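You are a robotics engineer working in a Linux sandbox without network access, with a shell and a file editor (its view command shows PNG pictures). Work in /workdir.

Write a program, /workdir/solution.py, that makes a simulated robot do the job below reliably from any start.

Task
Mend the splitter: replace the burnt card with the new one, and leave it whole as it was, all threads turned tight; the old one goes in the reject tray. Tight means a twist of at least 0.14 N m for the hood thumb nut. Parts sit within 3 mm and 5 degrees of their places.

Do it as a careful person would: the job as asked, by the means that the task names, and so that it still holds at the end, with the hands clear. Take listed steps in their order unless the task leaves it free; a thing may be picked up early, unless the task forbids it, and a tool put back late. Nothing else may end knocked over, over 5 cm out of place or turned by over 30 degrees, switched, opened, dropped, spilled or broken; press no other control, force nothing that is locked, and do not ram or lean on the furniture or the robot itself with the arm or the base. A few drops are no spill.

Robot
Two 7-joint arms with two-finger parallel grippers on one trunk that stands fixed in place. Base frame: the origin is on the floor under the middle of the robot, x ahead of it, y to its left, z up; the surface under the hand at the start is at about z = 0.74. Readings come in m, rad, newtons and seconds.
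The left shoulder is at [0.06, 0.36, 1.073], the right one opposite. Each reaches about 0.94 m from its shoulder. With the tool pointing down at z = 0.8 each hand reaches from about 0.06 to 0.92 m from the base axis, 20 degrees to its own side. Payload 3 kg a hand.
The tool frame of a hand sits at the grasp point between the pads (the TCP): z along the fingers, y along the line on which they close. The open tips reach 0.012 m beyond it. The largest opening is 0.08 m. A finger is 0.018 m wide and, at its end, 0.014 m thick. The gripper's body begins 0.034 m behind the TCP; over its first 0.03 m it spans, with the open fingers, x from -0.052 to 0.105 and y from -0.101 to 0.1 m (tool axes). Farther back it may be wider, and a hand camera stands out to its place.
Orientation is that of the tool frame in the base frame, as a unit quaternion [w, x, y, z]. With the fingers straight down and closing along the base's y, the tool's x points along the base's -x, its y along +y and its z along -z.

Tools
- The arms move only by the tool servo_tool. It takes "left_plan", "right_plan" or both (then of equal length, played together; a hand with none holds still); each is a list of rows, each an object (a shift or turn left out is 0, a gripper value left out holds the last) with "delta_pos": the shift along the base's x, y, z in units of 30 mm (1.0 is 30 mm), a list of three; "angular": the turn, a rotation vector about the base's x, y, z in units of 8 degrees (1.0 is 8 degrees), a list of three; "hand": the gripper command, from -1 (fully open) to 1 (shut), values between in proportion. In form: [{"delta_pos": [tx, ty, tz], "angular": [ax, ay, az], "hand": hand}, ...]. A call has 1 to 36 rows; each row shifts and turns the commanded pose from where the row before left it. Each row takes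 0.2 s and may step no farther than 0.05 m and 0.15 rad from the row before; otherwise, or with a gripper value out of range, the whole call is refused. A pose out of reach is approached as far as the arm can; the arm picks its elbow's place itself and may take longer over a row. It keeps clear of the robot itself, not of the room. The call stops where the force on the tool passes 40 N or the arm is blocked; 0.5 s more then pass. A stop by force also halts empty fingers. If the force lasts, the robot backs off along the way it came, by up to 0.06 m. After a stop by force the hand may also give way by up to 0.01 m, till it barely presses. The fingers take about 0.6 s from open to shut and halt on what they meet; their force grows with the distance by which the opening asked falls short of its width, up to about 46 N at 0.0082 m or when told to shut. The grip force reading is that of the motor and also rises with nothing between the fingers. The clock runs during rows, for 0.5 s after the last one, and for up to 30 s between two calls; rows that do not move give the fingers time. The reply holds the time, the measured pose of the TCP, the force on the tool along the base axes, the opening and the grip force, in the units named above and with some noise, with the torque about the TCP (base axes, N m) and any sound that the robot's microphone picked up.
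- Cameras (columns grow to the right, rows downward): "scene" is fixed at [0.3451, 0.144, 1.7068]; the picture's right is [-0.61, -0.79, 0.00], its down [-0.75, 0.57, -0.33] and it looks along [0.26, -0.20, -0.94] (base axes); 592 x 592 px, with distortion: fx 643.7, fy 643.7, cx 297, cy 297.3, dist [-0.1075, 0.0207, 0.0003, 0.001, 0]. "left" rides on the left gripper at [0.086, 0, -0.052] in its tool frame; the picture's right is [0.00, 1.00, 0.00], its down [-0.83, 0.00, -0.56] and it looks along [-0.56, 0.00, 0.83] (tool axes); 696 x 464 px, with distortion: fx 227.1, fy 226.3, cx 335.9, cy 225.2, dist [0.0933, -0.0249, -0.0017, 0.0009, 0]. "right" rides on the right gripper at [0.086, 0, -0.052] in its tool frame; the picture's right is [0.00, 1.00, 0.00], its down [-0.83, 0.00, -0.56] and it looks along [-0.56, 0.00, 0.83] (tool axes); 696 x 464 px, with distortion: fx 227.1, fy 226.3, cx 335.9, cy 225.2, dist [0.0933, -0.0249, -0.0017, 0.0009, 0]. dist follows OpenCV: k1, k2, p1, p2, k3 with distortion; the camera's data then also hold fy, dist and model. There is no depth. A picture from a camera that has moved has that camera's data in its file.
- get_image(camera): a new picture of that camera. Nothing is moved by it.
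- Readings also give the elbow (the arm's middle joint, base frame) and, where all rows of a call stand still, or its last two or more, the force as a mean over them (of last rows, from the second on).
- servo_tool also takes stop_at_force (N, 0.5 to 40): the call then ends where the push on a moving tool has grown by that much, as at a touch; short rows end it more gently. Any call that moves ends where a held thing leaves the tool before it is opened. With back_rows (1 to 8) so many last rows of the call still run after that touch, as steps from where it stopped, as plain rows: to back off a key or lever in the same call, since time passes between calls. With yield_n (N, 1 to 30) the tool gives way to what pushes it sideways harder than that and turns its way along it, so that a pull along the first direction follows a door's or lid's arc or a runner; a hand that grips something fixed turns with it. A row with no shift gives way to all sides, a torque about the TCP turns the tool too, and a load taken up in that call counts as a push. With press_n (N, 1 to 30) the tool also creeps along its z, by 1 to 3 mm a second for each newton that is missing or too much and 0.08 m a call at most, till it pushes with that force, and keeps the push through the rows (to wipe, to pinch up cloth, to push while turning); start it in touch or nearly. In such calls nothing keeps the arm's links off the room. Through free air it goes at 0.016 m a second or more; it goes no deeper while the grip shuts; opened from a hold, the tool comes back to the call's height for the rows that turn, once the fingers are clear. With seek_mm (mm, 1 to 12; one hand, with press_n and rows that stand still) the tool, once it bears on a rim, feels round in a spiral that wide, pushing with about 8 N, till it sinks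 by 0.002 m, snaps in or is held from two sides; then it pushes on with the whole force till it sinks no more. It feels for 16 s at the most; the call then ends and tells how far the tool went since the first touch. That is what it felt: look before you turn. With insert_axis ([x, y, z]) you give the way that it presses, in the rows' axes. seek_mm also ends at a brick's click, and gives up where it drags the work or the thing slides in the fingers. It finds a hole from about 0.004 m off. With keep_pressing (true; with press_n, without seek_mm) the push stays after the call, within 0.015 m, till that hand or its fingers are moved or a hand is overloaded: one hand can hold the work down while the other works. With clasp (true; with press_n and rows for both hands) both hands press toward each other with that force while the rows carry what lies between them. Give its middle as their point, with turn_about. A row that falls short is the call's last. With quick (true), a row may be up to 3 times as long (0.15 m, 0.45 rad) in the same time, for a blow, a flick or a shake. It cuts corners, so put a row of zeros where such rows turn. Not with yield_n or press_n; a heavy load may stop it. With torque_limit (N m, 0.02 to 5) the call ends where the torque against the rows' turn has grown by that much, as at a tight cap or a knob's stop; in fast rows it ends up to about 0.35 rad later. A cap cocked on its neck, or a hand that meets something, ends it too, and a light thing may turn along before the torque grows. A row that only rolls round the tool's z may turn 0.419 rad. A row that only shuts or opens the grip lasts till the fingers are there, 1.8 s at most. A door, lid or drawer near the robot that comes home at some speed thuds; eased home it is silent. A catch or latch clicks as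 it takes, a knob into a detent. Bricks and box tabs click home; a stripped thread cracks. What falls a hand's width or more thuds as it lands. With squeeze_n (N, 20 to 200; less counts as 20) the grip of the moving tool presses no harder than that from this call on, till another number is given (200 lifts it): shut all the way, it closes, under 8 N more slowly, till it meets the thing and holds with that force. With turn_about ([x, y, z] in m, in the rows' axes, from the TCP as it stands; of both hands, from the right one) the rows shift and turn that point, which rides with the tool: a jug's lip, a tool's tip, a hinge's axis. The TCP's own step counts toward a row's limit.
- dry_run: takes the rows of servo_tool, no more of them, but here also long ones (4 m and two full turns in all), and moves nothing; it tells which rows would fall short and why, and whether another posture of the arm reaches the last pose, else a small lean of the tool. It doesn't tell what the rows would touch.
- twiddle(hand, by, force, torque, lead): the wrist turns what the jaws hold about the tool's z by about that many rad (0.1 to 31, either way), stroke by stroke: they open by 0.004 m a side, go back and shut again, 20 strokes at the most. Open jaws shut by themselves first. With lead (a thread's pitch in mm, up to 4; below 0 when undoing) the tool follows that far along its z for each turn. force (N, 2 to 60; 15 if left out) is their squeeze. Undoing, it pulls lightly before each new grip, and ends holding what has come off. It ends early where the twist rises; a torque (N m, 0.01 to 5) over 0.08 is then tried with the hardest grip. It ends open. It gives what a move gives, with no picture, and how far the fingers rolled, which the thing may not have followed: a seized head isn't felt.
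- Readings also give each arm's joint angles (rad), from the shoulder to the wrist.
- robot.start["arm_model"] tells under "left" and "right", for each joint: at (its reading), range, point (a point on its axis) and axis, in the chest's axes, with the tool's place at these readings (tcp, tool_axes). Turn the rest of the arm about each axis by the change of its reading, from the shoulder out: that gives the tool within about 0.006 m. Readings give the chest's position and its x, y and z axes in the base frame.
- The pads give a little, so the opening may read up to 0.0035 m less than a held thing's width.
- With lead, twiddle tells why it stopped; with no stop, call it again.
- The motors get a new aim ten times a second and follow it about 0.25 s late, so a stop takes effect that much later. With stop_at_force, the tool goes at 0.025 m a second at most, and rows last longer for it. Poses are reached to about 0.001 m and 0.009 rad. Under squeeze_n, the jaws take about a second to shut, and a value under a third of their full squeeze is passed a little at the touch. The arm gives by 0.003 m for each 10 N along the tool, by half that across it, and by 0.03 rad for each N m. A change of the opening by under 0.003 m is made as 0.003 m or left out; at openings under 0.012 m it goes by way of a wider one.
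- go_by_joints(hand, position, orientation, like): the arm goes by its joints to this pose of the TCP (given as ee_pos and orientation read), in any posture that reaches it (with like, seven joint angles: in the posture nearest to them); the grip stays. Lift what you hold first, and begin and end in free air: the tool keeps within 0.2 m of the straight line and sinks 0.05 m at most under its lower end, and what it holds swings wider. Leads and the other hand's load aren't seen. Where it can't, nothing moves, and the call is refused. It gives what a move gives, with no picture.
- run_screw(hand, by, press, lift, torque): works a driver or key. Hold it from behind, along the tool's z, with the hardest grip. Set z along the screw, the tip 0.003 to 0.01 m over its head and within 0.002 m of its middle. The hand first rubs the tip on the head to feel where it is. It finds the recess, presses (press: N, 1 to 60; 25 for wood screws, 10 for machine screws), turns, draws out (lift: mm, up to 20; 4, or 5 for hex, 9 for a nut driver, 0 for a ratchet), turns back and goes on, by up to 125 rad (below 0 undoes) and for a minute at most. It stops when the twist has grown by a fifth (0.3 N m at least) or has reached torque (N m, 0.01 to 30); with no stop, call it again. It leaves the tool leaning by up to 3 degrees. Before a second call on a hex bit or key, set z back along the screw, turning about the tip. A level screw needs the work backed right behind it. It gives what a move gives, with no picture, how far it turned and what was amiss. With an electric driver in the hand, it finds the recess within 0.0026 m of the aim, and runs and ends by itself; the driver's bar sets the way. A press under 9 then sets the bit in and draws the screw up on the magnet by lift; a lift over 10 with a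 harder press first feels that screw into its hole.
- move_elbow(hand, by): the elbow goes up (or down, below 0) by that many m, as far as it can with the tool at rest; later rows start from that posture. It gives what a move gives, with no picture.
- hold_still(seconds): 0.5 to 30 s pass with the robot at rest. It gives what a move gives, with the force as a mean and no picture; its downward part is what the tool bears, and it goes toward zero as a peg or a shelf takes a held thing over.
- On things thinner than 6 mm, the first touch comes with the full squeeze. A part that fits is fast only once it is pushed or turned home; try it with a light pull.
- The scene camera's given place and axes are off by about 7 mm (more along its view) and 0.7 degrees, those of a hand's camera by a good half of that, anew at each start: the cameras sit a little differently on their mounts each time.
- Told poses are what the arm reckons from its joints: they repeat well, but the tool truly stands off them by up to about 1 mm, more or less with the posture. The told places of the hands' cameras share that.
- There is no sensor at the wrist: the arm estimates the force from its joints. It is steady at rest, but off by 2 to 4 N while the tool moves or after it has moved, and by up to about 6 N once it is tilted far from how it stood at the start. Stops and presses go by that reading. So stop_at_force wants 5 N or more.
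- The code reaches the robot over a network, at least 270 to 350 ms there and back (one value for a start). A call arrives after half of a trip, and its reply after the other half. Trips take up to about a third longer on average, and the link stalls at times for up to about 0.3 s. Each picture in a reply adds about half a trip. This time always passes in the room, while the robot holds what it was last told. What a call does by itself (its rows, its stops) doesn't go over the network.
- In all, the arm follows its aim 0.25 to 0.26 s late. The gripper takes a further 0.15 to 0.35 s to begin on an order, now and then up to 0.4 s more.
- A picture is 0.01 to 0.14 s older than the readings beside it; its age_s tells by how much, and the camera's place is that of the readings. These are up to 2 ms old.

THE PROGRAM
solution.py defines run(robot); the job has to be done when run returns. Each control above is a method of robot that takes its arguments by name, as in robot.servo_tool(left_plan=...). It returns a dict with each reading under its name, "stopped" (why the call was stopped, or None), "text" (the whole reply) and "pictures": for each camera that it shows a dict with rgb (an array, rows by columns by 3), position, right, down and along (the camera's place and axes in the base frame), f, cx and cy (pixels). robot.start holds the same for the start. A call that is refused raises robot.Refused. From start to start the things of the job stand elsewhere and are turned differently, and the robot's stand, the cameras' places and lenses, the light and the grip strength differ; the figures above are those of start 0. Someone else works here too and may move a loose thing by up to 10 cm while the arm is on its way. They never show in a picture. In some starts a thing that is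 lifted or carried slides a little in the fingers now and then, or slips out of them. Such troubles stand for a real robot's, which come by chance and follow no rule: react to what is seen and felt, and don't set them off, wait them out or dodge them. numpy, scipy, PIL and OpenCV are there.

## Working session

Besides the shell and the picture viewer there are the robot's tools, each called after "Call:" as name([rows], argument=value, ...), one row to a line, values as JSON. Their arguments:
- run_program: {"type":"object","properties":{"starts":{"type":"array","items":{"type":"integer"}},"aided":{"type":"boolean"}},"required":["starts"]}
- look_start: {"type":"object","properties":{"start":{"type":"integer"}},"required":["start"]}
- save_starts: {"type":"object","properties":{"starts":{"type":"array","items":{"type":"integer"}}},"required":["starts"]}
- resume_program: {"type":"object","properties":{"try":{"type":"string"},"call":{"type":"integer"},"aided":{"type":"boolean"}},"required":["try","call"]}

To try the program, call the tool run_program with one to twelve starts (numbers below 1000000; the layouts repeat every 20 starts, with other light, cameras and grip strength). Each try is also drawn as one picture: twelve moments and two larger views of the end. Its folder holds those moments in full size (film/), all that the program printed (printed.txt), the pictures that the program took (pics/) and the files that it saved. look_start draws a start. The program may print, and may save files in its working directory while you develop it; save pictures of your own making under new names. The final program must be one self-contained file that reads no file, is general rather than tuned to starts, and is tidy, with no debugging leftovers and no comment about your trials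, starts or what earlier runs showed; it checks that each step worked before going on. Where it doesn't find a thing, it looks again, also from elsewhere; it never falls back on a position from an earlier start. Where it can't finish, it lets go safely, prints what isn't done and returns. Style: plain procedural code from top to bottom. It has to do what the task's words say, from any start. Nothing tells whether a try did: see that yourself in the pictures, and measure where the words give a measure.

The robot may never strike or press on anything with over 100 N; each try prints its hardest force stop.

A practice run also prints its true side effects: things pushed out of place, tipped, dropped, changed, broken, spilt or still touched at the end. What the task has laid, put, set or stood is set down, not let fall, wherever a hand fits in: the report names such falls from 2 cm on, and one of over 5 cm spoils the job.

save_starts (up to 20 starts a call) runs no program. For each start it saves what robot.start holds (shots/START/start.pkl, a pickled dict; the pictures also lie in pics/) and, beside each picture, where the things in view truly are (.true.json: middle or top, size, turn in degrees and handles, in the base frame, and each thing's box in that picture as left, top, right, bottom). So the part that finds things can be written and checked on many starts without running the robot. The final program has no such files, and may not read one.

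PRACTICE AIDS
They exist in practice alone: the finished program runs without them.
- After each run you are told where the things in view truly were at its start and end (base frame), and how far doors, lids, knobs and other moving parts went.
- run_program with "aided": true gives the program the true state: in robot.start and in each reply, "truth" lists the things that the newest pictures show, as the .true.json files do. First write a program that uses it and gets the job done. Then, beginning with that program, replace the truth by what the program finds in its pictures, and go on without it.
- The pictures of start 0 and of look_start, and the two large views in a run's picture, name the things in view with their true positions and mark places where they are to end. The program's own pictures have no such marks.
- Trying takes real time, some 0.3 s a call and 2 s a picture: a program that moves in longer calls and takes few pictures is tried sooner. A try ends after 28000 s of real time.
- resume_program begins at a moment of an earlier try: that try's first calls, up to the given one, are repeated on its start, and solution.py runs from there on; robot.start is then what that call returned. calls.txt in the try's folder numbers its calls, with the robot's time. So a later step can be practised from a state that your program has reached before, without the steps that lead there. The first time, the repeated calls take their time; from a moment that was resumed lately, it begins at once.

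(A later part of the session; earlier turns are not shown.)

View /workdir/tmp/m.png

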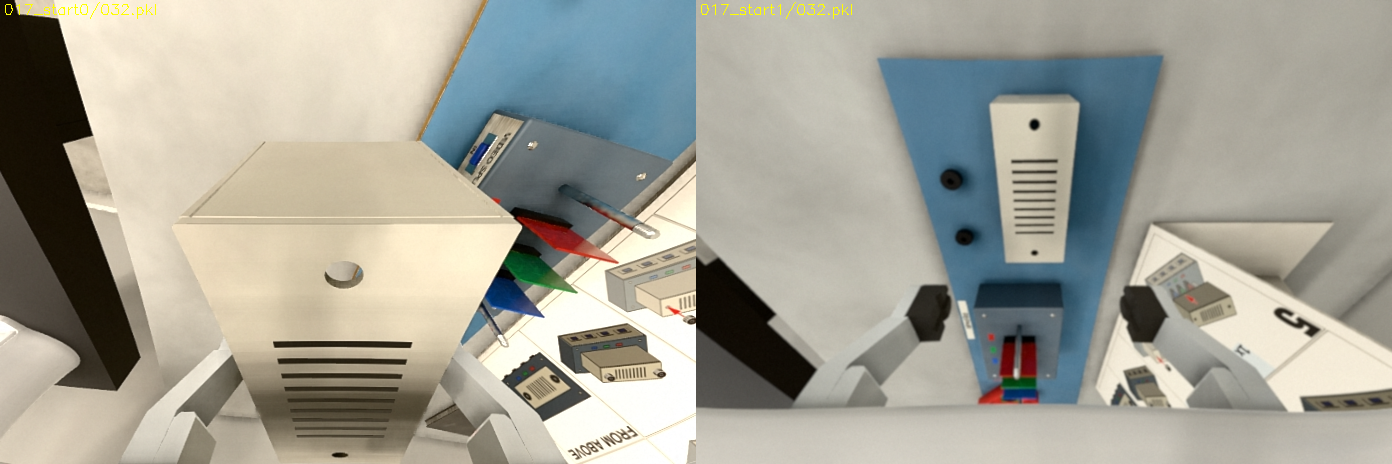

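```bash
cd /workdir; cat src/head.py src/motion.py
```

```text
"""Mend the splitter: open it, swap the burnt card for the new one, close it and tighten the nuts.

The left hand works the nuts and the hood, the right hand the cards. A pose is a pair (position, axes) in the
base frame. The chassis frame has its origin in the middle of the chassis top, y along the row of studs and
the colour marks on its -x side.
"""
import cv2
import numpy as np
from scipy.ndimage import gaussian_filter1d
from scipy.optimize import least_squares
from scipy.spatial.transform import Rotation

REST = {"left": np.array([0.42, 0.34, 1.07]), "right": np.array([0.42, -0.27, 1.07])}
TABLE_Z = 0.74

# Sizes of the parts in m; heights count from the chassis top.
TABLE, BOARD, HOOD_TOP, STUD_TOP, CARD_TOP = -0.055, -0.044, 0.052, 0.058, 0.045
STUD_Y, MARK_X = 0.056, -0.038
NUT_RADIUS, NUT_HEIGHT = 0.0093, 0.0105
SPARE_TOP = BOARD + 0.048
SLOTS = {"red": 0.03, "green": 0.0, "blue": -0.03}

# How things are gripped and carried.
TIPS = 0.012                # the fingertips beyond the TCP
NUT_GRIP = 0.0135           # the TCP over the foot of a nut
HOOD_GRIP = 0.016           # the TCP under the top of the hood
CARD_GRIP = 0.002           # the TCP under the top edge of a card
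CARRY = 0.112               # the TCP over the chassis top at which any held part clears the studs
STROKE = 4.1                # the roll of one stroke on a nut, in rad
NUT_SQUEEZE = 32            # a grip, in N, that slips on a nut at about twice the twist that counts as tight
NUT_TORQUE = 0.3
THINNEST = {"nut": 0.008, "hood": 0.04, "card": 0.0001}     # the least opening on a part that is held
NEAR = 0.02                 # a thing within this of where it is expected is taken to be there

# Weights on red, green and blue that bring out a kind of surface.
DARK = (-1 / 3, -1 / 3, -1 / 3)
TINTS = {"red": (1, -0.5, -0.5), "green": (-0.5, 1, -0.5), "blue": (-0.5, -0.5, 1)}

NIL = np.zeros(3)
UP = np.array([0.0, 0.0, 1.0])
STATE = {}


class Stuck(Exception):
    """A step cannot be finished."""


# ---------------------------------------------------------------- poses and readings

def turn(x=0.0, y=0.0, z=0.0):
    return Rotation.from_rotvec([x, y, z]).as_matrix()


def down(yaw, pitch=0.0, tilt=0.0):
    """Tool axes with the fingers down, turned by yaw, pitched about the closing line and tilted across it."""
    return turn(z=yaw) @ turn(tilt, pitch) @ np.diag([-1.0, 1.0, -1.0])


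def wrap(angle, period=2 * np.pi):
    return (angle + period / 2) % period - period / 2


def yaw_of(axes):
    return np.arctan2(-axes[0, 1], axes[1, 1])


def at(pose, x=0.0, y=0.0, z=0.0):
    return pose[0] + pose[1] @ [x, y, z]


def within(pose, point):
    return pose[1].T @ (point - pose[0])


def tcp(hand):
    w, x, y, z = STATE["reading"][hand + "_orientation"]
    return np.array(STATE["reading"][hand + "_ee_pos"]), Rotation.from_quat([x, y, z, w]).as_matrix()


def width(hand):
    return STATE["reading"][hand + "_grip_width"]


def load(hand):
    """The upward force on the tool."""
    return STATE["reading"][hand + "_force"][2]


def holds(hand, part):
    return STATE["shut"][hand] and width(hand) > THINNEST[part]


def wrist(hand):
    """How far the wrist is turned from the middle of its range, anticlockwise from above."""
    angle = STATE["reading"][hand + "_joint angles"][6] - np.mean(STATE["model"][hand]["range"][6])
    return angle if hand == "left" else -angle


# ---------------------------------------------------------------- moving

def play(hand, steps, opening=None, **options):
    """Run (shift, turn) steps and keep track of the commanded pose. True if all of them were made."""
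    rows = [{"delta_pos": (way / 0.03).tolist(), "angular": (swing / np.radians(8)).tolist()} for way, swing in steps]
    if opening is not None:
        rows[0]["hand"] = float(np.clip(1 - opening / 0.04, -1, 1))
        STATE["shut"][hand] = opening == 0
    reading = STATE["reading"] = STATE["robot"].servo_tool(**{hand + "_plan": rows}, **options)
    STATE["sounds"] += "".join(line for line in reading["text"].splitlines() if line.startswith("heard"))
    position, axes = STATE["aim"][hand]
    way = np.sum([way for way, _ in steps], axis=0)
    if reading["stopped"] and "stop_at_force" in options and "row's line" in reading["stopped"] and way.any():
        STATE["aim"][hand] = position + way * (way @ (tcp(hand)[0] - position)) / (way @ way), axes
        return False
    if reading["stopped"] or "out of reach" in reading["text"] or "press_n" in options:
        STATE["aim"][hand] = tcp(hand)
        return False
    for _, swing in steps:
        axes = turn(*swing) @ axes
    STATE["aim"][hand] = position + way, axes
    return True


def grip(hand, opening, squeeze=200):
    play(hand, [(NIL, NIL)], opening, squeeze_n=squeeze)


def roll(hand, angle, opening=None, step=0.41, **options):
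    """Set the grip, then roll the hand about its own axis, anticlockwise from above."""
    count = int(abs(angle) / step) + 1
    steps = [(NIL, -STATE["aim"][hand][1][:, 2] * angle / count)] * count
    return play(hand, [(NIL, NIL)] + steps, opening, **options)


def move(hand, position, axes=None, opening=None, step=0.04, **options):
    """Go in a straight line, turning the way round that the wrist allows. True if the hand got there."""
    start, start_axes = STATE["aim"][hand]
    way, change = position - start, np.eye(3) if axes is None else axes @ start_axes.T
    quaternion = Rotation.from_matrix(change).as_quat()
    twist = wrap(2 * np.arctan2(quaternion[2], quaternion[3]))
    if abs(twist) > 0.2:
        twist = wrap(twist + wrist(hand)) - wrist(hand)
    swing = Rotation.from_matrix(change @ turn(z=-twist)).as_rotvec()
    count = int(max(1, np.ceil(np.linalg.norm(way) / step), np.ceil((abs(twist) + np.linalg.norm(swing)) / 0.14)))
    turns = [turn(*swing * i / count) @ turn(z=twist * i / count) for i in range(count + 1)]
    steps = [(way / count, Rotation.from_matrix(b @ a.T).as_rotvec()) for a, b in zip(turns, turns[1:])]
    return all(play(hand, steps[i:i + 36], opening, **options) for i in range(0, count, 36))


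def rise(hand, height, **options):
    return move(hand, STATE["aim"][hand][0] + UP * height, **options)


def lift_clear(hand, height):
    """Rise off a contact; hanging free, the hand stands where it is commanded to."""
    rise(hand, height, step=0.005)
    STATE["aim"][hand] = tcp(hand)


def trim(hand):
    """While the hand hangs free, draw the record of its commanded pose toward where it is measured."""
    (position, axes), (now, now_axes) = STATE["aim"][hand], tcp(hand)
    swing = Rotation.from_matrix(now_axes @ axes.T).as_rotvec()
    STATE["aim"][hand] = position + 0.6 * (now - position) * [1, 1, 0.5], turn(*0.6 * swing) @ axes


def travel(hand, position, axes, opening=None, height=CARRY):
    """Go up, across and down to a pose, at least at that height over the chassis top. True if the hand got there."""
    level = STATE["level"] + height
    if STATE["aim"][hand][0][2] < level - 0.003:
        rise(hand, level - STATE["aim"][hand][0][2], step=0.025)
    across = move(hand, np.append(position[:2], max(position[2], level)), axes, opening)
    return across and (position[2] > level - 0.001 or move(hand, position, axes, step=0.025))


def lower(hand, position, axes, stages=(0.016, 0.008)):
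    """Come down on a pose in stages that take out the aiming error. False if something is in the way."""
    for height in stages:
        if STATE["aim"][hand][0][2] > position[2] + height + 0.002:
            if not move(hand, position + UP * height, axes, step=0.005, stop_at_force=12):
                return False
            trim(hand)
    return move(hand, position, axes, step=0.004, stop_at_force=12)


def touch(hand, depth, newtons=6):
    """Go down by at most the depth until a second push confirms a touch. True if it did."""
    floor, last = tcp(hand)[0][2] - depth, np.inf
    while tcp(hand)[0][2] > floor + 0.001:
        if rise(hand, min(floor - STATE["aim"][hand][0][2], -0.003), step=0.002, stop_at_force=newtons):
            return False
        if last - tcp(hand)[0][2] < 0.001:
            return True
        last = tcp(hand)[0][2]
    return False


def held_fast(hand):
    """Pull lightly: True if what the hand holds does not come along."""
    start = tcp(hand)[0][2]
    for _ in range(3):
        before = tcp(hand)[0][2]
        rise(hand, 0.005, step=0.0025, stop_at_force=6)
        if tcp(hand)[0][2] - start > 0.003:
            return False
        if tcp(hand)[0][2] - before < 0.001:
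            break
    return True


def withdraw(hand):
    """Go back to where the hand is out of the other one's way."""
    travel(hand, REST[hand], down(0), 0.08)
```

```bash
cd /workdir; cat src/job.py
```

```text
# ---------------------------------------------------------------- finding things

# A view is the TCP's x and y from a thing, its height over the chassis top and the hand's yaw. Edges measure
# best where they cross the pixel rows on a slant, hence the odd yaws.
QUARTER = np.pi / 2
SURVEY_VIEWS = [(-0.04, 0, 0.21, 0), (-0.04, 0.12, 0.21, 0), (-0.04, -0.12, 0.21, 0), (-0.15, 0, 0.21, 0),
                (-0.02, 0, 0.21, -QUARTER), (-0.02, 0, 0.21, QUARTER)]
CALIBRATION_VIEWS = [(0.01, 0.03, 0.135, 0.15), (-0.02, 0.08, 0.11, -0.15), (-0.02, -0.04, 0.11, 0.2), (0, 0, 0.11, 0.95),
                     (0, 0, 0.11, -1.35), (-0.01, 0, 0.12, -2.85)]


def facing(yaw=0.0, pitch=0.0, tilt=0.0):
    """Tool axes turned by yaw from square to the chassis."""
    return down(yaw_of(STATE["chassis"][1]) + yaw, pitch, tilt)


def on_chassis(x=0.0, y=0.0, z=0.0):
    return at(STATE["chassis"], x, y, z), STATE["chassis"][1]


def look_at(hand, point, view, opening=None):
    x, y, height, yaw = view
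    position = np.append(point[:2], STATE["level"] + height) + STATE["chassis"][1] @ [x, y, 0]
    travel(hand, position, facing(yaw), opening)
    return look(hand)


def survey(hand, find, pose, radius=0.16):
    """Look for a thing from high up, from one place after another."""
    for view in SURVEY_VIEWS:
        found = find(look_at(hand, pose[0], view), pose, radius)
        if found:
            return found
    return None


def locate(hand, name, find, pose, view, opening=None):
    """Find a thing from close by; if it is not at the pose, search for it and go there."""
    for _ in range(5):
        picture = look_at(hand, pose[0], view, opening)
        found = find(picture, pose, NEAR)
        if found and np.linalg.norm((found[0] - pose[0])[:2]) < NEAR:
            return found
        pose = found or find(picture, pose, 0.13) or survey(hand, find, pose)
        if pose is None:
            break
    raise Stuck(f"{name} is not to be found")


def sight_chassis(hand, view=(0, 0, CARRY, 0.35)):
    STATE["chassis"] = locate(hand, "the chassis", find_chassis, STATE["chassis"], view)


def feel_level():
    """Touch the hood, so that heights are known the way the arm tells them."""
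    for _ in range(3):
        STATE["chassis"] = locate("left", "the splitter", find_splitter, STATE["chassis"], (0, 0, 0.14, 0), 0.02)
        travel("left", *[on_chassis(z=HOOD_TOP + TIPS + 0.018)[0], facing()])
        touched = touch("left", 0.035)
        level = tcp("left")[0][2] - TIPS - HOOD_TOP
        lift_clear("left", 0.015)
        if touched:
            STATE["level"] = STATE["chassis"][0][2] = level
            return
    raise Stuck("the hood's top is not where it shows")


def calibrate(hand):
    """Find how the hand's camera sits on its mount, from the hood's vents seen from all round."""
    side = 1 if hand == "left" else -1

    def hood_at(unknowns):
        return at(hood, *unknowns[6:8]), hood[1] @ turn(z=unknowns[8])

    def errors(unknowns):
        return unknowns[9] + np.concatenate([misfit(mounted(picture, unknowns), fit[2], hood_at(unknowns))
                                             for picture, fit in fits])

    for _ in range(3):
        hood = on_chassis(z=HOOD_TOP)
        pictures = [look_at(hand, hood[0], (x, side * y, height, side * yaw), 0.08)
                    for x, y, height, yaw in CALIBRATION_VIEWS]
        fits = [(picture, fit_hood(picture, hood, NEAR, (-0.006, 0, 0.006))) for picture in pictures]
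        fits = [(picture, fit) for picture, fit in fits if fit]
        if len(fits) >= 5:
            result = least_squares(errors, np.zeros(10), x_scale="jac", loss="soft_l1", f_scale=0.3)
            if np.percentile(np.abs(result.fun), 90) < 0.6:
                STATE["mount"][hand] = result.x[:6]
                STATE["chassis"] = at(hood_at(result.x), z=-HOOD_TOP), hood_at(result.x)[1]
                return
        found = locate(hand, "the splitter", find_splitter, STATE["chassis"], (0, 0, 0.14, 0))
        STATE["chassis"] = np.append(found[0][:2], STATE["level"]), found[1]
    raise Stuck(f"the {hand} camera's views of the hood do not agree")


def free_spots(wishes):
    """For each (x, y, size x, size y) in the chassis frame, the nearest bare place on the board."""
    shifts = sorted(((x, y) for x in np.arange(-0.1, 0.021, 0.01) for y in np.arange(-0.02, 0.101, 0.01)),
                    key=lambda shift: np.hypot(*shift))
    for view in ((0.02, 0.23, 0.17, 0), (-0.04, 0.26, 0.21, 0)):
        picture, taken = look_at("left", STATE["chassis"][0], view), []
        for x, y, *size in wishes:
            for middle in np.array([x, y]) + shifts:
                apart = all(np.any(np.abs(middle - other) > (size + other_size) / 2) for other, other_size in taken)
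                if apart and is_bare_board(picture, on_chassis(*middle, BOARD), size):
                    taken.append((middle, np.array(size)))
                    break
        if len(taken) == len(wishes):
            return [on_chassis(*middle, BOARD)[0] for middle, _ in taken]
    raise Stuck("there is no room on the board for the hood and the nuts")


def set_down(hand, part, position, axes, opening):
    """Carry a part till the TCP is about at the position, feel for the ground and let go. False if it was lost."""
    travel(hand, position + UP * 0.02, axes)
    if not (holds(hand, part) and touch(hand, 0.04) and holds(hand, part)):
        return False
    grip(hand, opening)
    lift_clear(hand, 0.02)
    return True


# ---------------------------------------------------------------- the nuts

def stud(y, height):
    """The point on a stud's axis at this height over the hood."""
    return on_chassis(0, y, HOOD_TOP + height)[0]


def rewind(y, end):
    """Let go of a nut, roll back to one end of the stroke and centre on the stud."""
    roll("left", end * STROKE / 2 - wrist("left"), 0.03)
    trim("left")
    move("left", stud(y, NUT_GRIP + 0.001), down(yaw_of(STATE["aim"]["left"][1])))


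def undo_nut(y):
    """Unscrew a nut; the hand ends up holding it."""
    for _ in range(3):
        sight_chassis("left")
        travel("left", stud(y, NUT_GRIP + 0.025), facing(-QUARTER), 0.034)
        if lower("left", stud(y, NUT_GRIP + 0.001), facing(-QUARTER), (0.014,)):
            break
    else:
        raise Stuck("the fingers do not go over a nut")
    for _ in range(20):
        rewind(y, -1)
        roll("left", STROKE, 0, squeeze_n=200)
        if not holds("left", "nut") or not held_fast("left"):
            lift_clear("left", 0.012)
            return
    raise Stuck("a nut does not come off")


def pick_nut(point, others):
    """Pick up the loose nut that lies at the point or nearest to it."""
    nut = point, np.eye(3)
    for _ in range(4):
        nut = locate("left", "a nut", lambda *where: find_nut(*where, others), nut, (0, -0.08, CARRY, -QUARTER), 0.036)
        travel("left", nut[0] + UP * 0.04, facing(-QUARTER))
        if lower("left", nut[0] + UP * 0.02, facing(-QUARTER), (0.01,)) and touch("left", 0.03):
            rise("left", NUT_GRIP - TIPS)
            grip("left", 0)
            rise("left", 0.025, step=0.01)
            if holds("left", "nut"):
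                return
        grip("left", 0.036)
    raise Stuck("a nut cannot be picked up")


def park_nut(spot, others):
    for _ in range(4):
        if not holds("left", "nut"):
            pick_nut(np.append(tcp("left")[0][:2], spot[2] + NUT_HEIGHT / 2), others)
        if set_down("left", "nut", spot + UP * NUT_GRIP, facing(-QUARTER), 0.034):
            return spot + UP * NUT_HEIGHT / 2
    raise Stuck("a nut cannot be put aside")


def start_nut(y, nudge):
    """Set the held nut on its stud and turn it till the thread has it."""
    sight_chassis("left")
    axes = down(yaw_of(tcp("left")[1]) + 1.6 - wrist("left"))
    over = stud(y, STUD_TOP - HOOD_TOP + NUT_GRIP + 0.008) + nudge
    travel("left", over + UP * 0.016, axes)
    trim("left")
    lower("left", over, axes, (0.008,))
    if holds("left", "nut") and touch("left", 0.012):
        roll("left", -3.6, step=0.3, press_n=4)
        if holds("left", "nut") and held_fast("left"):
            return True
    lift_clear("left", 0.012)
    return False


def is_tight(y):
    """Turn a nut till a limited grip slips on it, then see that a firm grip meets the twist."""
    rewind(y, 0.5)
    roll("left", -1.2, 0, 0.1, squeeze_n=NUT_SQUEEZE)
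    grip("left", 0.03)
    return not roll("left", -0.7, 0, 0.04, squeeze_n=200, torque_limit=NUT_TORQUE)


def nut_gap(y):
    """How high a nut stands over the hood, felt with the fingertips."""
    grip("left", 0.03)
    lift_clear("left", 0.016)
    grip("left", 0.004)
    move("left", stud(y, NUT_HEIGHT + TIPS + 0.007))
    touch("left", 0.012)
    gap = tcp("left")[0][2] - stud(y, NUT_HEIGHT + TIPS)[2]
    lift_clear("left", 0.012)
    return gap


def fit_nut(y, point, others):
    for x_nudge, y_nudge in ((0, 0), (0, 0), (1, 0), (-1, 0), (0, 1), (0, -1)):
        if not holds("left", "nut"):
            pick_nut(point, others)
        if start_nut(y, 0.001 * np.array([x_nudge, y_nudge, 0])):
            break
        point = np.append(tcp("left")[0][:2], point[2])
    else:
        raise Stuck("a nut does not take the thread")
    for stroke in range(16):
        rewind(y, 1)
        free = roll("left", -STROKE, 0, squeeze_n=NUT_SQUEEZE, torque_limit=NUT_TORQUE)
        if (not free or stroke >= 7) and is_tight(y):
            if nut_gap(y) < 0.0018:
                return
            travel("left", stud(y, NUT_GRIP + 0.025), facing(-QUARTER), 0.034, 0)
            lower("left", stud(y, NUT_GRIP + 0.001), facing(-QUARTER))
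    raise Stuck("a nut does not come tight on the hood")


# ---------------------------------------------------------------- the hood

def pick_hood(hood):
    """Lift the hood from the pose, or from wherever it has got to."""
    for _ in range(4):
        hood = locate("left", "the hood", find_hood, hood, (0, 0, CARRY, -QUARTER), 0.08)
        axes = facing(wrap(yaw_of(hood[1]) - yaw_of(STATE["chassis"][1]), np.pi) - QUARTER)
        travel("left", hood[0] + UP * 0.025, axes)
        if lower("left", hood[0] - UP * HOOD_GRIP, axes, (0.032,)):
            grip("left", 0)
            if holds("left", "hood"):
                rise("left", STATE["level"] + CARRY - tcp("left")[0][2], step=0.01)
            if holds("left", "hood"):
                return
        grip("left", 0.08)
    raise Stuck("the hood cannot be lifted")


def park_hood(spot):
    hood = on_chassis(z=HOOD_TOP)
    for _ in range(4):
        pick_hood(hood)
        if set_down("left", "hood", spot + UP * (HOOD_TOP - HOOD_GRIP), facing(-QUARTER), 0.08):
            return spot + UP * HOOD_TOP, STATE["chassis"][1]
        hood = np.append(tcp("left")[0][:2], spot[2] + HOOD_TOP), hood[1]
    raise Stuck("the hood cannot be put aside")


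def lower_hood(nudge):
    """Bring the held hood down over the studs. True if it rests on the chassis."""
    sight_chassis("left", (-0.15, 0, CARRY, -1.3))
    travel("left", on_chassis(z=CARRY)[0], facing(-QUARTER))
    picture, hand = look("left"), tcp("left")
    fit = fit_hood(picture, (hand[0] + UP * HOOD_GRIP, STATE["chassis"][1]), 0.015, (-0.012, -0.006, 0))
    if not (fit and holds("left", "hood")):
        return False
    axes = STATE["chassis"][1] @ fit[1][1].T @ hand[1]
    seated = on_chassis(*nudge, HOOD_TOP)[0] - axes @ within(hand, fit[1][0])
    lower("left", seated + UP * 0.012, axes, (0.056,))
    if touch("left", 0.02, 8) and tcp("left")[0][2] < seated[2] + 0.008:
        return True
    lift_clear("left", STATE["level"] + CARRY - tcp("left")[0][2])
    return False


def refit_hood(hood):
    for x_nudge, y_nudge in ((0, 0), (0, 0), (1, 0), (-1, 0), (0, 1), (0, -1)):
        if not holds("left", "hood"):
            pick_hood(hood)
        if lower_hood((0.001 * x_nudge, 0.001 * y_nudge)):
            grip("left", 0.08)
            lift_clear("left", 0.03)
            hood = locate("left", "the hood", find_hood, on_chassis(z=HOOD_TOP), (0, 0, CARRY, -QUARTER))
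            if np.linalg.norm(within(STATE["chassis"], hood[0]) - UP * HOOD_TOP) < 0.003:
                return
        else:
            hood = np.append(tcp("left")[0][:2], hood[0][2]), hood[1]
    raise Stuck("the hood does not go over the studs")


# ---------------------------------------------------------------- the cards

def burnt_colour():
    """Which slot holds the scorched card."""
    for view in ((0, 0, CARRY, -QUARTER), (-0.03, 0.02, CARRY, -QUARTER), (0.03, -0.02, CARRY, -QUARTER)):
        picture = look_at("left", STATE["chassis"][0], view)
        shares = sorted((np.nan_to_num(scorched_share(picture, colour)), colour) for colour in SLOTS)
        if shares[-1][0] > 0.15 + 2 * shares[-2][0]:
            return shares[-1][1]
    raise Stuck("no card shows a burn")


def pull_card(colour):
    for _ in range(4):
        sight_chassis("right")
        hold = on_chassis(0, SLOTS[colour], CARD_TOP - CARD_GRIP)[0]
        travel("right", hold + UP * 0.03, facing(), 0.014)
        if lower("right", hold, facing(), (0.02, 0.008)):
            grip("right", 0)
            before = load("right")
            rise("right", 0.012, step=0.003)
            if load("right") < before - 9:
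                touch("right", 0.014)
            else:
                rise("right", STATE["level"] + CARRY - tcp("right")[0][2], step=0.015)
                if holds("right", "card"):
                    return
        grip("right", 0.014)
    raise Stuck("the burnt card does not come out")


def discard_card(colour):
    """Stand the held card in the tray on a slant and let it sink over a finger."""
    tray, lean = on_chassis(0, -0.22, BOARD + 0.011), facing(QUARTER, tilt=-0.4)
    for _ in range(4):
        tray = locate("right", "the reject tray", find_tray, tray, (0.03, 0, CARRY, 0))
        travel("right", at(tray, 0.004, 0, 0.05), lean)
        if not holds("right", "card"):
            break
        if touch("right", 0.04) and is_tray_floor(look("right"), tray):
            grip("right", 0.02)
            move("right", at((tcp("right")[0], tray[1]), -0.018, 0, -0.014), step=0.004, stop_at_force=6)
            lift_clear("right", 0.03)
            break
        lift_clear("right", 0.03)
    tray = locate("right", "the reject tray", find_tray, tray, (0.05, 0, CARRY, 0))
    if not tray_has_card(look("right"), tray):
        raise Stuck("the burnt card is not in the tray")


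def pick_spare(colour):
    spare = on_chassis(0, -0.15, SPARE_TOP)
    for _ in range(4):
        spare = locate("right", "the new card", lambda *where: find_spare(*where, colour), spare,
                       (0.01, 0.06, CARRY, 0), 0.014)
        axes = down(yaw_of(spare[1]))
        travel("right", spare[0] + UP * 0.03, axes)
        if lower("right", spare[0] - UP * CARD_GRIP, axes, (0.02, 0.008)):
            grip("right", 0)
            rise("right", 0.03, step=0.008)
            if holds("right", "card"):
                return
        grip("right", 0.014)
    raise Stuck("the new card cannot be picked up")


def aim_card(colour):
    """The TCP pose that seats the held card: the left camera compares it with a card that is in place."""
    neighbour = next(other for other in SLOTS if other != colour)
    for slant in (0.2, -0.2, 0):
        travel("left", on_chassis(0.1 * slant, 0.19, 0.135)[0], facing(slant - QUARTER, -0.35))
        picture, hand = look("left"), tcp("right")
        upright = hand[1] @ down(0).T
        card = fit_card(picture, colour, (hand[0] + UP * CARD_GRIP, upright), 0.015)
        placed = fit_card(picture, neighbour, on_chassis(0, SLOTS[neighbour], CARD_TOP), 0.008)
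        if card and placed:
            axes = STATE["chassis"][1] @ card[1][1].T @ hand[1]
            slot = on_chassis(within(STATE["chassis"], placed[1][0])[0], SLOTS[colour], CARD_TOP)[0]
            return slot - axes @ within(hand, card[1][0]), axes
    raise Stuck("the new card does not show in the fingers")


def seat_card(colour):
    for x_nudge, y_nudge in ((0, 0), (0, 0), (0, -1), (0, 1), (1, 0), (-1, 0), (0, -2), (0, 2)):
        if not holds("right", "card"):
            pick_spare(colour)
        sight_chassis("right", (0, SLOTS[colour], CARRY, 0.35))
        move("right", on_chassis(0, SLOTS[colour], CARRY)[0], facing())
        if not holds("right", "card"):
            continue
        seated, axes = aim_card(colour)
        seated += STATE["chassis"][1] @ [0.0005 * x_nudge, 0.0005 * y_nudge, 0]
        STATE["sounds"] = ""
        move("right", seated + UP * 0.04, axes, step=0.015)
        trim("right")
        lower("right", seated + UP * 0.011, axes, (0.016, 0.007))
        touch("right", 0.013)
        on_rim = tcp("right")[0][2] > seated[2] + 0.004
        play("right", [(NIL, NIL)] * 2, press_n=28, **({"seek_mm": 2} if on_rim else {}))
        if "snap" in STATE["sounds"]:
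            grip("right", 0.014)
            lift_clear("right", 0.025)
            if "pop" in STATE["sounds"].split("snap")[-1]:
                break
            return
        lift_clear("right", 0.02)
    raise Stuck("the new card does not snap into its slot")


# ---------------------------------------------------------------- the job

def let_go():
    """Lower whatever a hand still holds till it rests, open the hand and take it away."""
    for hand in REST:
        if holds(hand, "card"):
            touch(hand, tcp(hand)[0][2] - TABLE_Z - TIPS)
        grip(hand, min(width(hand) + 0.014, 0.08))
        withdraw(hand)


def mend(to_do):
    """Do the job and strike each step off the list when it is done."""
    withdraw("right")
    splitter = survey("left", find_splitter, STATE["chassis"], 0.3)
    if splitter is None:
        raise Stuck("the splitter is not to be found")
    STATE["chassis"] = splitter
    feel_level()
    calibrate("left")
    *nut_spots, hood_spot = free_spots([(-0.06, 0.17, 0.04, 0.04), (-0.06, 0.24, 0.04, 0.04), (0.02, 0.24, 0.1, 0.15)])
    withdraw("left")
    calibrate("right")
    withdraw("right")

    nuts = []
    for y, spot in zip((STUD_Y, -STUD_Y), nut_spots):
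        undo_nut(y)
        nuts.append(park_nut(spot, nuts + [stud(-STUD_Y, 0)] * (y > 0)))
    hood = park_hood(hood_spot)
    to_do.remove("open the splitter")

    sight_chassis("left")
    colour = burnt_colour()
    withdraw("left")
    pull_card(colour)
    discard_card(colour)
    to_do.remove("put the burnt card in the reject tray")
    seat_card(colour)
    withdraw("right")
    to_do.remove("seat the new card")

    refit_hood(hood)
    to_do.remove("refit the hood")
    fit_nut(STUD_Y, nuts[0], [])
    fit_nut(-STUD_Y, nuts[1], [stud(STUD_Y, 0)])
    withdraw("left")
    to_do.remove("tighten the nuts")


def run(robot):
    level = TABLE_Z - TABLE
    STATE.update(robot=robot, reading=robot.start, model=robot.start["arm_model"], sounds="", level=level,
                 chassis=(np.array([0.55, 0.0, level]), np.eye(3)), mount={hand: np.zeros(6) for hand in REST})
    STATE.update(aim={hand: tcp(hand) for hand in REST}, shut={hand: False for hand in REST})
    to_do = ["open the splitter", "put the burnt card in the reject tray", "seat the new card", "refit the hood",
             "tighten the nuts"]
    try:
        mend(to_do)
        print("The splitter is mended.")
    except (Stuck, robot.Refused) as trouble:
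        print(f"Stopped: {trouble}. Not done: {'; '.join(to_do)}.")
        let_go()
```

```bash
cd /workdir; cat src/vision.py
```

```text
# ---------------------------------------------------------------- pictures

def mounted(picture, error):
    """The picture with its camera moved by the error of the mount (shift and turn, in camera axes)."""
    axes = np.array([picture["right"], picture["down"], picture["along"]], float).T
    return dict(picture, eye=picture["position"] + axes @ error[:3], axes=axes @ turn(*error[3:6]))


def look(hand):
    play(hand, [(NIL, NIL)] * 2)
    trim(hand)
    picture = mounted(STATE["robot"].get_image(camera=hand)["pictures"][hand], STATE["mount"][hand])
    return dict(picture, rgb=picture["rgb"].astype(np.float32))


def project(picture, points):
    local = (points - picture["eye"]) @ picture["axes"]
    depth = np.maximum(local[..., 2], 1e-4)
    x, y = local[..., 0] / depth, local[..., 1] / depth
    k1, k2, p1, p2, k3 = picture["dist"]
    r2 = np.minimum(x * x + y * y, 3.5)
    gain = 1 + r2 * (k1 + r2 * (k2 + r2 * k3))
    return np.stack([picture["f"] * (x * gain + 2 * p1 * x * y + p2 * (r2 + 2 * x * x)) + picture["cx"],
                     picture["fy"] * (y * gain + p1 * (r2 + 2 * y * y) + 2 * p2 * x * y) + picture["cy"]], -1)


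def sample(picture, pixels):
    pixels = np.clip(pixels, -10, 2000).astype(np.float32)
    return cv2.remap(picture["rgb"], pixels[..., 0], pixels[..., 1], cv2.INTER_CUBIC, borderValue=(128, 128, 128))


def grid(size, grain):
    """The x of the rows and the y of the columns of a plane view."""
    x, y = [(np.arange(n) - (n - 1) / 2) * grain for n in np.round(np.asarray(size) / grain).astype(int)]
    return x[:, None], y[None, :]


def plane_view(picture, pose, size, grain):
    """What the picture shows on the x-y plane of a frame."""
    x, y = grid(size, grain)
    return sample(picture, project(picture, pose[0] + x[..., None] * pose[1][:, 0] + y[..., None] * pose[1][:, 1]))


def purity(colours, colour):
    return colours @ TINTS[colour] / (colours.sum(-1) + 20)


def search(picture, pattern, pose, radius, yaws=(0.0,), count=1, grain=0.001):
    """The best matches of a flat pattern in the plane of a pose, as (score, pose).

    A pattern is its size, the tints to compare and its patches (x, y, size x, size y, colour) on a grey
    ground; a patch without size y is a disc.
    """
    size, tints, patches = pattern
    x, y = grid(size, grain)
    template = np.full((x.size, y.size, 3), 128.0)
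    for at_x, at_y, size_x, size_y, colour in patches:
        dx, dy = np.abs(x - at_x), np.abs(y - at_y)
        depth = np.minimum(size_x / 2 - dx, size_y / 2 - dy) if size_y else size_x / 2 - np.hypot(dx, dy)
        template += np.clip(depth / grain + 0.5, 0, 1)[..., None] * (np.array(colour) - template)
    template = (template @ np.transpose(tints)).astype(np.float32)
    matches = []
    for yaw in yaws:
        axes = pose[1] @ turn(z=yaw)
        view = plane_view(picture, (pose[0], axes), np.array(size) + 2 * radius, grain) @ np.transpose(tints)
        # Added grain keeps faint shading from scoring like a real contrast.
        view += np.random.default_rng(0).normal(0, 6, view.shape)
        scores = cv2.matchTemplate(view.astype(np.float32), template, cv2.TM_CCOEFF_NORMED)
        for _ in range(count):
            row, column = np.unravel_index(scores.argmax(), scores.shape)
            offset = (np.array([row, column]) - (np.array(scores.shape) - 1) / 2) * grain
            matches.append((float(scores[row, column]), (at((pose[0], axes), *offset), axes)))
            cv2.circle(scores, (int(column), int(row)), int(0.012 / grain), -1, -1)
    best = []
    for score, match in sorted(matches, key=lambda match: -match[0]):
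        if len(best) < count and all(np.linalg.norm(match[0] - other[0]) > 0.01 for _, other in best):
            best.append((score, match))
    return best


def box_outline(x, y, size_x, size_y, tint, pitch=0.002):
    """Rows of (point, tangent, tint) anticlockwise round a rectangle inside which the tint is stronger."""
    corners = np.array([[1, 1, 0], [-1, 1, 0], [-1, -1, 0], [1, -1, 0]]) * [size_x / 2, size_y / 2, 0] + [x, y, 0]
    rows = []
    for a, b in zip(corners, np.roll(corners, -1, 0)):
        length = np.linalg.norm(b - a)
        count = int(np.clip(length / pitch, 2, 16))
        rows += [[*(a + (b - a) * (i + 1) / (count + 1)), *((b - a) / length), *tint] for i in range(count)]
    return np.array(rows)


def find_edges(picture, outline, pose, reach):
    """Look across an outline for its edges: the model points, pixels and normals of those that show."""
    points = pose[0] + outline[:, :3] @ pose[1].T
    pixels = project(picture, points)
    tangent = project(picture, points + 1e-4 * outline[:, 3:6] @ pose[1].T) - pixels
    normal = np.stack([tangent[:, 1], -tangent[:, 0]], 1) / (np.linalg.norm(tangent, axis=1)[:, None] + 1e-12)
    offsets = np.arange(-reach - 1, reach + 1.01, 0.25)
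    colours = sample(picture, pixels[:, None] + normal[:, None] * offsets[:, None])
    slope = 4 * gaussian_filter1d(np.einsum("ijk,ik->ij", colours, outline[:, 6:]), 2, order=1, mode="nearest")
    near = (slope * (1 - 0.3 * (offsets / reach) ** 2))[:, 4:-4].argmax(1)[:, None] + np.arange(9)
    crest = np.take_along_axis(slope, near, 1)
    weight = np.maximum(crest - 0.5 * crest[:, 4:5], 1e-9)
    found = (weight * offsets[near]).sum(1) / weight.sum(1)
    shows = (crest[:, 4] > 5) & np.all((pixels > 4) & (pixels < np.array(picture["rgb"].shape[1::-1]) - 5), 1)
    return outline[shows, :3], (pixels + normal * found[:, None])[shows], normal[shows]


def misfit(picture, edges, pose):
    points, pixels, normal = edges
    return np.sum((project(picture, pose[0] + points @ pose[1].T) - pixels) * normal, 1)


def fit_outline(picture, outline, guess, slack, reaches=(3, 2, 1.5)):
    """Fit a pose to the edges of an outline; it may leave the guess by about the slack (shift and turn).

    Gives the share of the outline that was found, the pose and the edges. A seventh unknown takes up how
    blur makes all edges look wider or narrower.
    """
    slack = np.append(np.maximum(slack, 1e-7), 0.25)
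    scaled = np.zeros(7)

    def pose_at(scaled):
        return at(guess, *scaled[:3] * slack[:3]), guess[1] @ turn(*scaled[3:6] * slack[3:6])

    def offsets(scaled):
        return misfit(picture, edges, pose_at(scaled)) + scaled[6] * slack[6]

    def errors(scaled):
        return np.append(np.arcsinh(2 * np.tanh(offsets(scaled) / (0.8 * reach)) * 1.5), scaled)

    for reach in reaches:
        rows = outline(within(pose_at(scaled), picture["eye"])) if callable(outline) else outline
        edges = find_edges(picture, rows, pose_at(scaled), reach)
        scaled = least_squares(errors, scaled, max_nfev=20).x
    close = np.abs(offsets(scaled)) < 0.7
    return close.sum() / len(rows), pose_at(scaled), tuple(part[close] for part in edges)


def best_fit(fits, least):
    """The (share, pose, edges) that explains the most of its outline, or None if that is too little."""
    best = max(fits, key=lambda fit: fit[0], default=None)
    return best if best is not None and best[0] >= least else None


# ---------------------------------------------------------------- recognising the parts

PAINT = {"red": (170, 45, 35), "green": (25, 115, 50), "blue": (20, 70, 150)}
ANY_YAW = np.radians(np.arange(-180, 180, 4))
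HALF_TURN = np.radians(np.arange(-88, 90, 4))
MARK_PATTERN = (0.016, 0.09), list(TINTS.values()), [(0, y, 0.007, 0.014, PAINT[c]) for c, y in SLOTS.items()]
MARKS = np.vstack([box_outline(MARK_X, y, 0.007, 0.014, TINTS[c]) for c, y in SLOTS.items()])
VENT_PATTERN = (0.05, 0.088), [DARK], [(0, 0.008 * i, 0.034, 0.0024, NIL) for i in range(-4, 5)]
VENTS = np.vstack([box_outline(0, 0.008 * i, 0.034, 0.0024, DARK, 0.004) for i in range(-4, 5)])
NUT_PATTERN = (0.034, 0.034), [DARK], [(0, 0, 0.022, None, NIL)]
# A card's frame: the origin in the middle of its top edge, z toward that edge, y out of its bare face.
FACE = np.array([[-1.0, 0, 0], [0, 0, 1], [0, 1, 0]])


def yaws_for(radius, wide):
    """Close to where a thing is expected, only its expected turn is tried."""
    return np.radians([-6, -3, 0, 3, 6]) if radius <= NEAR else wide


def nut_outline(eye):
    """The silhouette of a nut as seen from the eye, in the frame of its middle."""
    angles = np.linspace(0, 2 * np.pi, 48, endpoint=False)
    out = np.stack([np.cos(angles), np.sin(angles), 0 * angles], 1)
    points = out * NUT_RADIUS + np.where(out @ eye > NUT_RADIUS, -0.5, 0.5)[:, None] * NUT_HEIGHT * UP
    return np.hstack([points, np.cross(UP, out), np.tile(DARK, (len(out), 1))])


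def card_outline(colour):
    """The body of a card, seen from above and from the side of its bare face."""
    rows = box_outline(0, -0.018, 0.044, 0.036, TINTS[colour])
    rows[:, 2] = np.where(rows[:, 1] > -1e-4, -0.0008, 0.0008)
    return np.hstack([rows[:, :3] @ FACE, rows[:, 3:6] @ FACE, rows[:, 6:]])


def find_chassis(picture, pose, radius):
    matches = search(picture, MARK_PATTERN, (at(pose, MARK_X), pose[1]), radius, yaws_for(radius, ANY_YAW), 2)
    fit = best_fit([fit_outline(picture, MARKS, (at(match, -MARK_X), match[1]), [0.002, 0.002, 0, 0, 0, 0.04])
                    for score, match in matches if score > 0.5], 0.6)
    return fit and fit[1]


def fit_hood(picture, pose, radius, heights=(0.0,), tilt=0.03):
    """The hood's top by its vents; each match is also tried one vent further, as they look alike."""
    score, match = max((search(picture, VENT_PATTERN, (at(pose, z=height), pose[1]), radius,
                               yaws_for(radius, HALF_TURN))[0] for height in heights), key=lambda found: found[0])
    return best_fit([fit_outline(picture, VENTS, (at(match, y=0.008 * i), match[1]), [0.004] * 3 + [tilt, tilt, 0.04])
                     for i in (0, -1, 1) if score > 0.4], 0.75)


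def find_hood(picture, pose, radius):
    fit = fit_hood(picture, pose, radius, (-0.006, 0, 0.006))
    return fit and fit[1]


def find_splitter(picture, pose, radius):
    """The chassis under its hood; it takes both vents and marks, as a drawing can show either."""
    hood = find_hood(picture, (at(pose, z=HOOD_TOP), pose[1]), radius)
    return hood and find_chassis(picture, (at(hood, z=-HOOD_TOP), turn(z=yaw_of(hood[1]))), 0.015)


def find_nut(picture, pose, radius, others=()):
    """The nut nearest to the pose, at any of the heights at which one can lie, other than the known ones."""
    levels = STATE["level"] + np.array([BOARD, 0, HOOD_TOP]) + NUT_HEIGHT / 2
    fits = [fit_outline(picture, nut_outline, match, [0.004, 0.004, 0.004, 0, 0, 0])
            for level in (levels if radius > NEAR else [pose[0][2]])
            for score, match in search(picture, NUT_PATTERN, (np.append(pose[0][:2], level), np.eye(3)), radius, count=4)
            if score > 0.6]
    nuts = [nut for share, nut, _ in fits
            if share > 0.7 and all(np.linalg.norm((nut[0] - other)[:2]) > 0.014 for other in others)]
    return min(nuts, key=lambda nut: np.linalg.norm(nut[0] - pose[0]), default=None)


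def find_tray(picture, pose, radius):
    """The middle of a red rectangle of the tray's size, whatever lies in it."""
    size, grain = np.full(2, 2 * radius + 0.16), 0.002
    red = (purity(plane_view(picture, pose, size, grain), "red") > 0.33).astype(np.uint8)
    red = cv2.morphologyEx(red, cv2.MORPH_OPEN, np.ones((3, 3), np.uint8))
    for contour in cv2.findContours(red, cv2.RETR_EXTERNAL, cv2.CHAIN_APPROX_SIMPLE)[0]:
        middle, sides, _ = cv2.minAreaRect(contour)
        short, long = np.sort(sides) * grain
        if 0.075 < short < 0.115 and 0.1 < long < 0.14 and cv2.contourArea(contour) > 0.6 * np.prod(sides):
            return at(pose, *(np.array(middle[::-1]) - (np.array(red.shape) - 1) / 2) * grain), pose[1]
    return None


def is_tray_floor(picture, tray):
    return np.mean(purity(plane_view(picture, tray, (0.06, 0.06), 0.002), "red") > 0.33) > 0.4


def tray_has_card(picture, tray):
    return np.mean(purity(plane_view(picture, tray, (0.07, 0.07), 0.002), "red") < 0.15) > 0.08


def is_bare_board(picture, pose, size):
    view = cv2.blur(plane_view(picture, pose, size, 0.002), (3, 3))
    return np.all(purity(view, "blue") > 0.07)


def find_spare(picture, pose, radius, colour):
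    """The card that stands in its holder, from the side of its bare face."""
    pattern = (0.06, 0.05), [TINTS[colour]], [(0, 0, 0.044, 0.014, PAINT[colour])]
    matches = search(picture, pattern, (at(pose, z=-0.018), pose[1]), radius, count=3)
    fit = best_fit([fit_outline(picture, card_outline(colour), (at(match, dx, dy, 0.018), match[1]),
                                [0.004, 0.004, 0.0003, 0, 0, 0.03], (4, 2, 1.5))
                    for score, match in matches if score > 0.35 and np.linalg.norm(match[0] - STATE["chassis"][0]) > 0.1
                    for dx in (-0.004, 0, 0.004) for dy in (-0.003, 0.003)], 0.65)
    return fit and fit[1]


def fit_card(picture, colour, pose, radius):
    """A card that is free to shift and turn in its own plane."""
    pattern = (0.06, 0.05), [TINTS[colour]], [(0, 0, 0.044, 0.036, PAINT[colour])]
    match = search(picture, pattern, (at(pose, z=-0.018), pose[1] @ FACE), radius, np.radians([-16, -8, 0, 8, 16]))[0][1]
    return best_fit([fit_outline(picture, card_outline(colour), (at(match, y=0.018 + dz), match[1] @ FACE),
                                 [0.003, 0, 0.003, 0, 0.1, 0]) for dz in (0, 0.002)], 0.55)


def scorched_share(picture, colour):
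    """How much of the upper face of the card in this colour's slot has lost its colour."""
    chassis = STATE["chassis"]
    face = plane_view(picture, (at(chassis, 0, SLOTS[colour], CARD_TOP - 0.012), chassis[1] @ FACE), (0.038, 0.018), 0.001)
    strength = face @ TINTS[colour]
    return float(np.mean(strength < 0.4 * np.percentile(strength, 85))) if np.percentile(strength, 85) > 20 else np.nan
```

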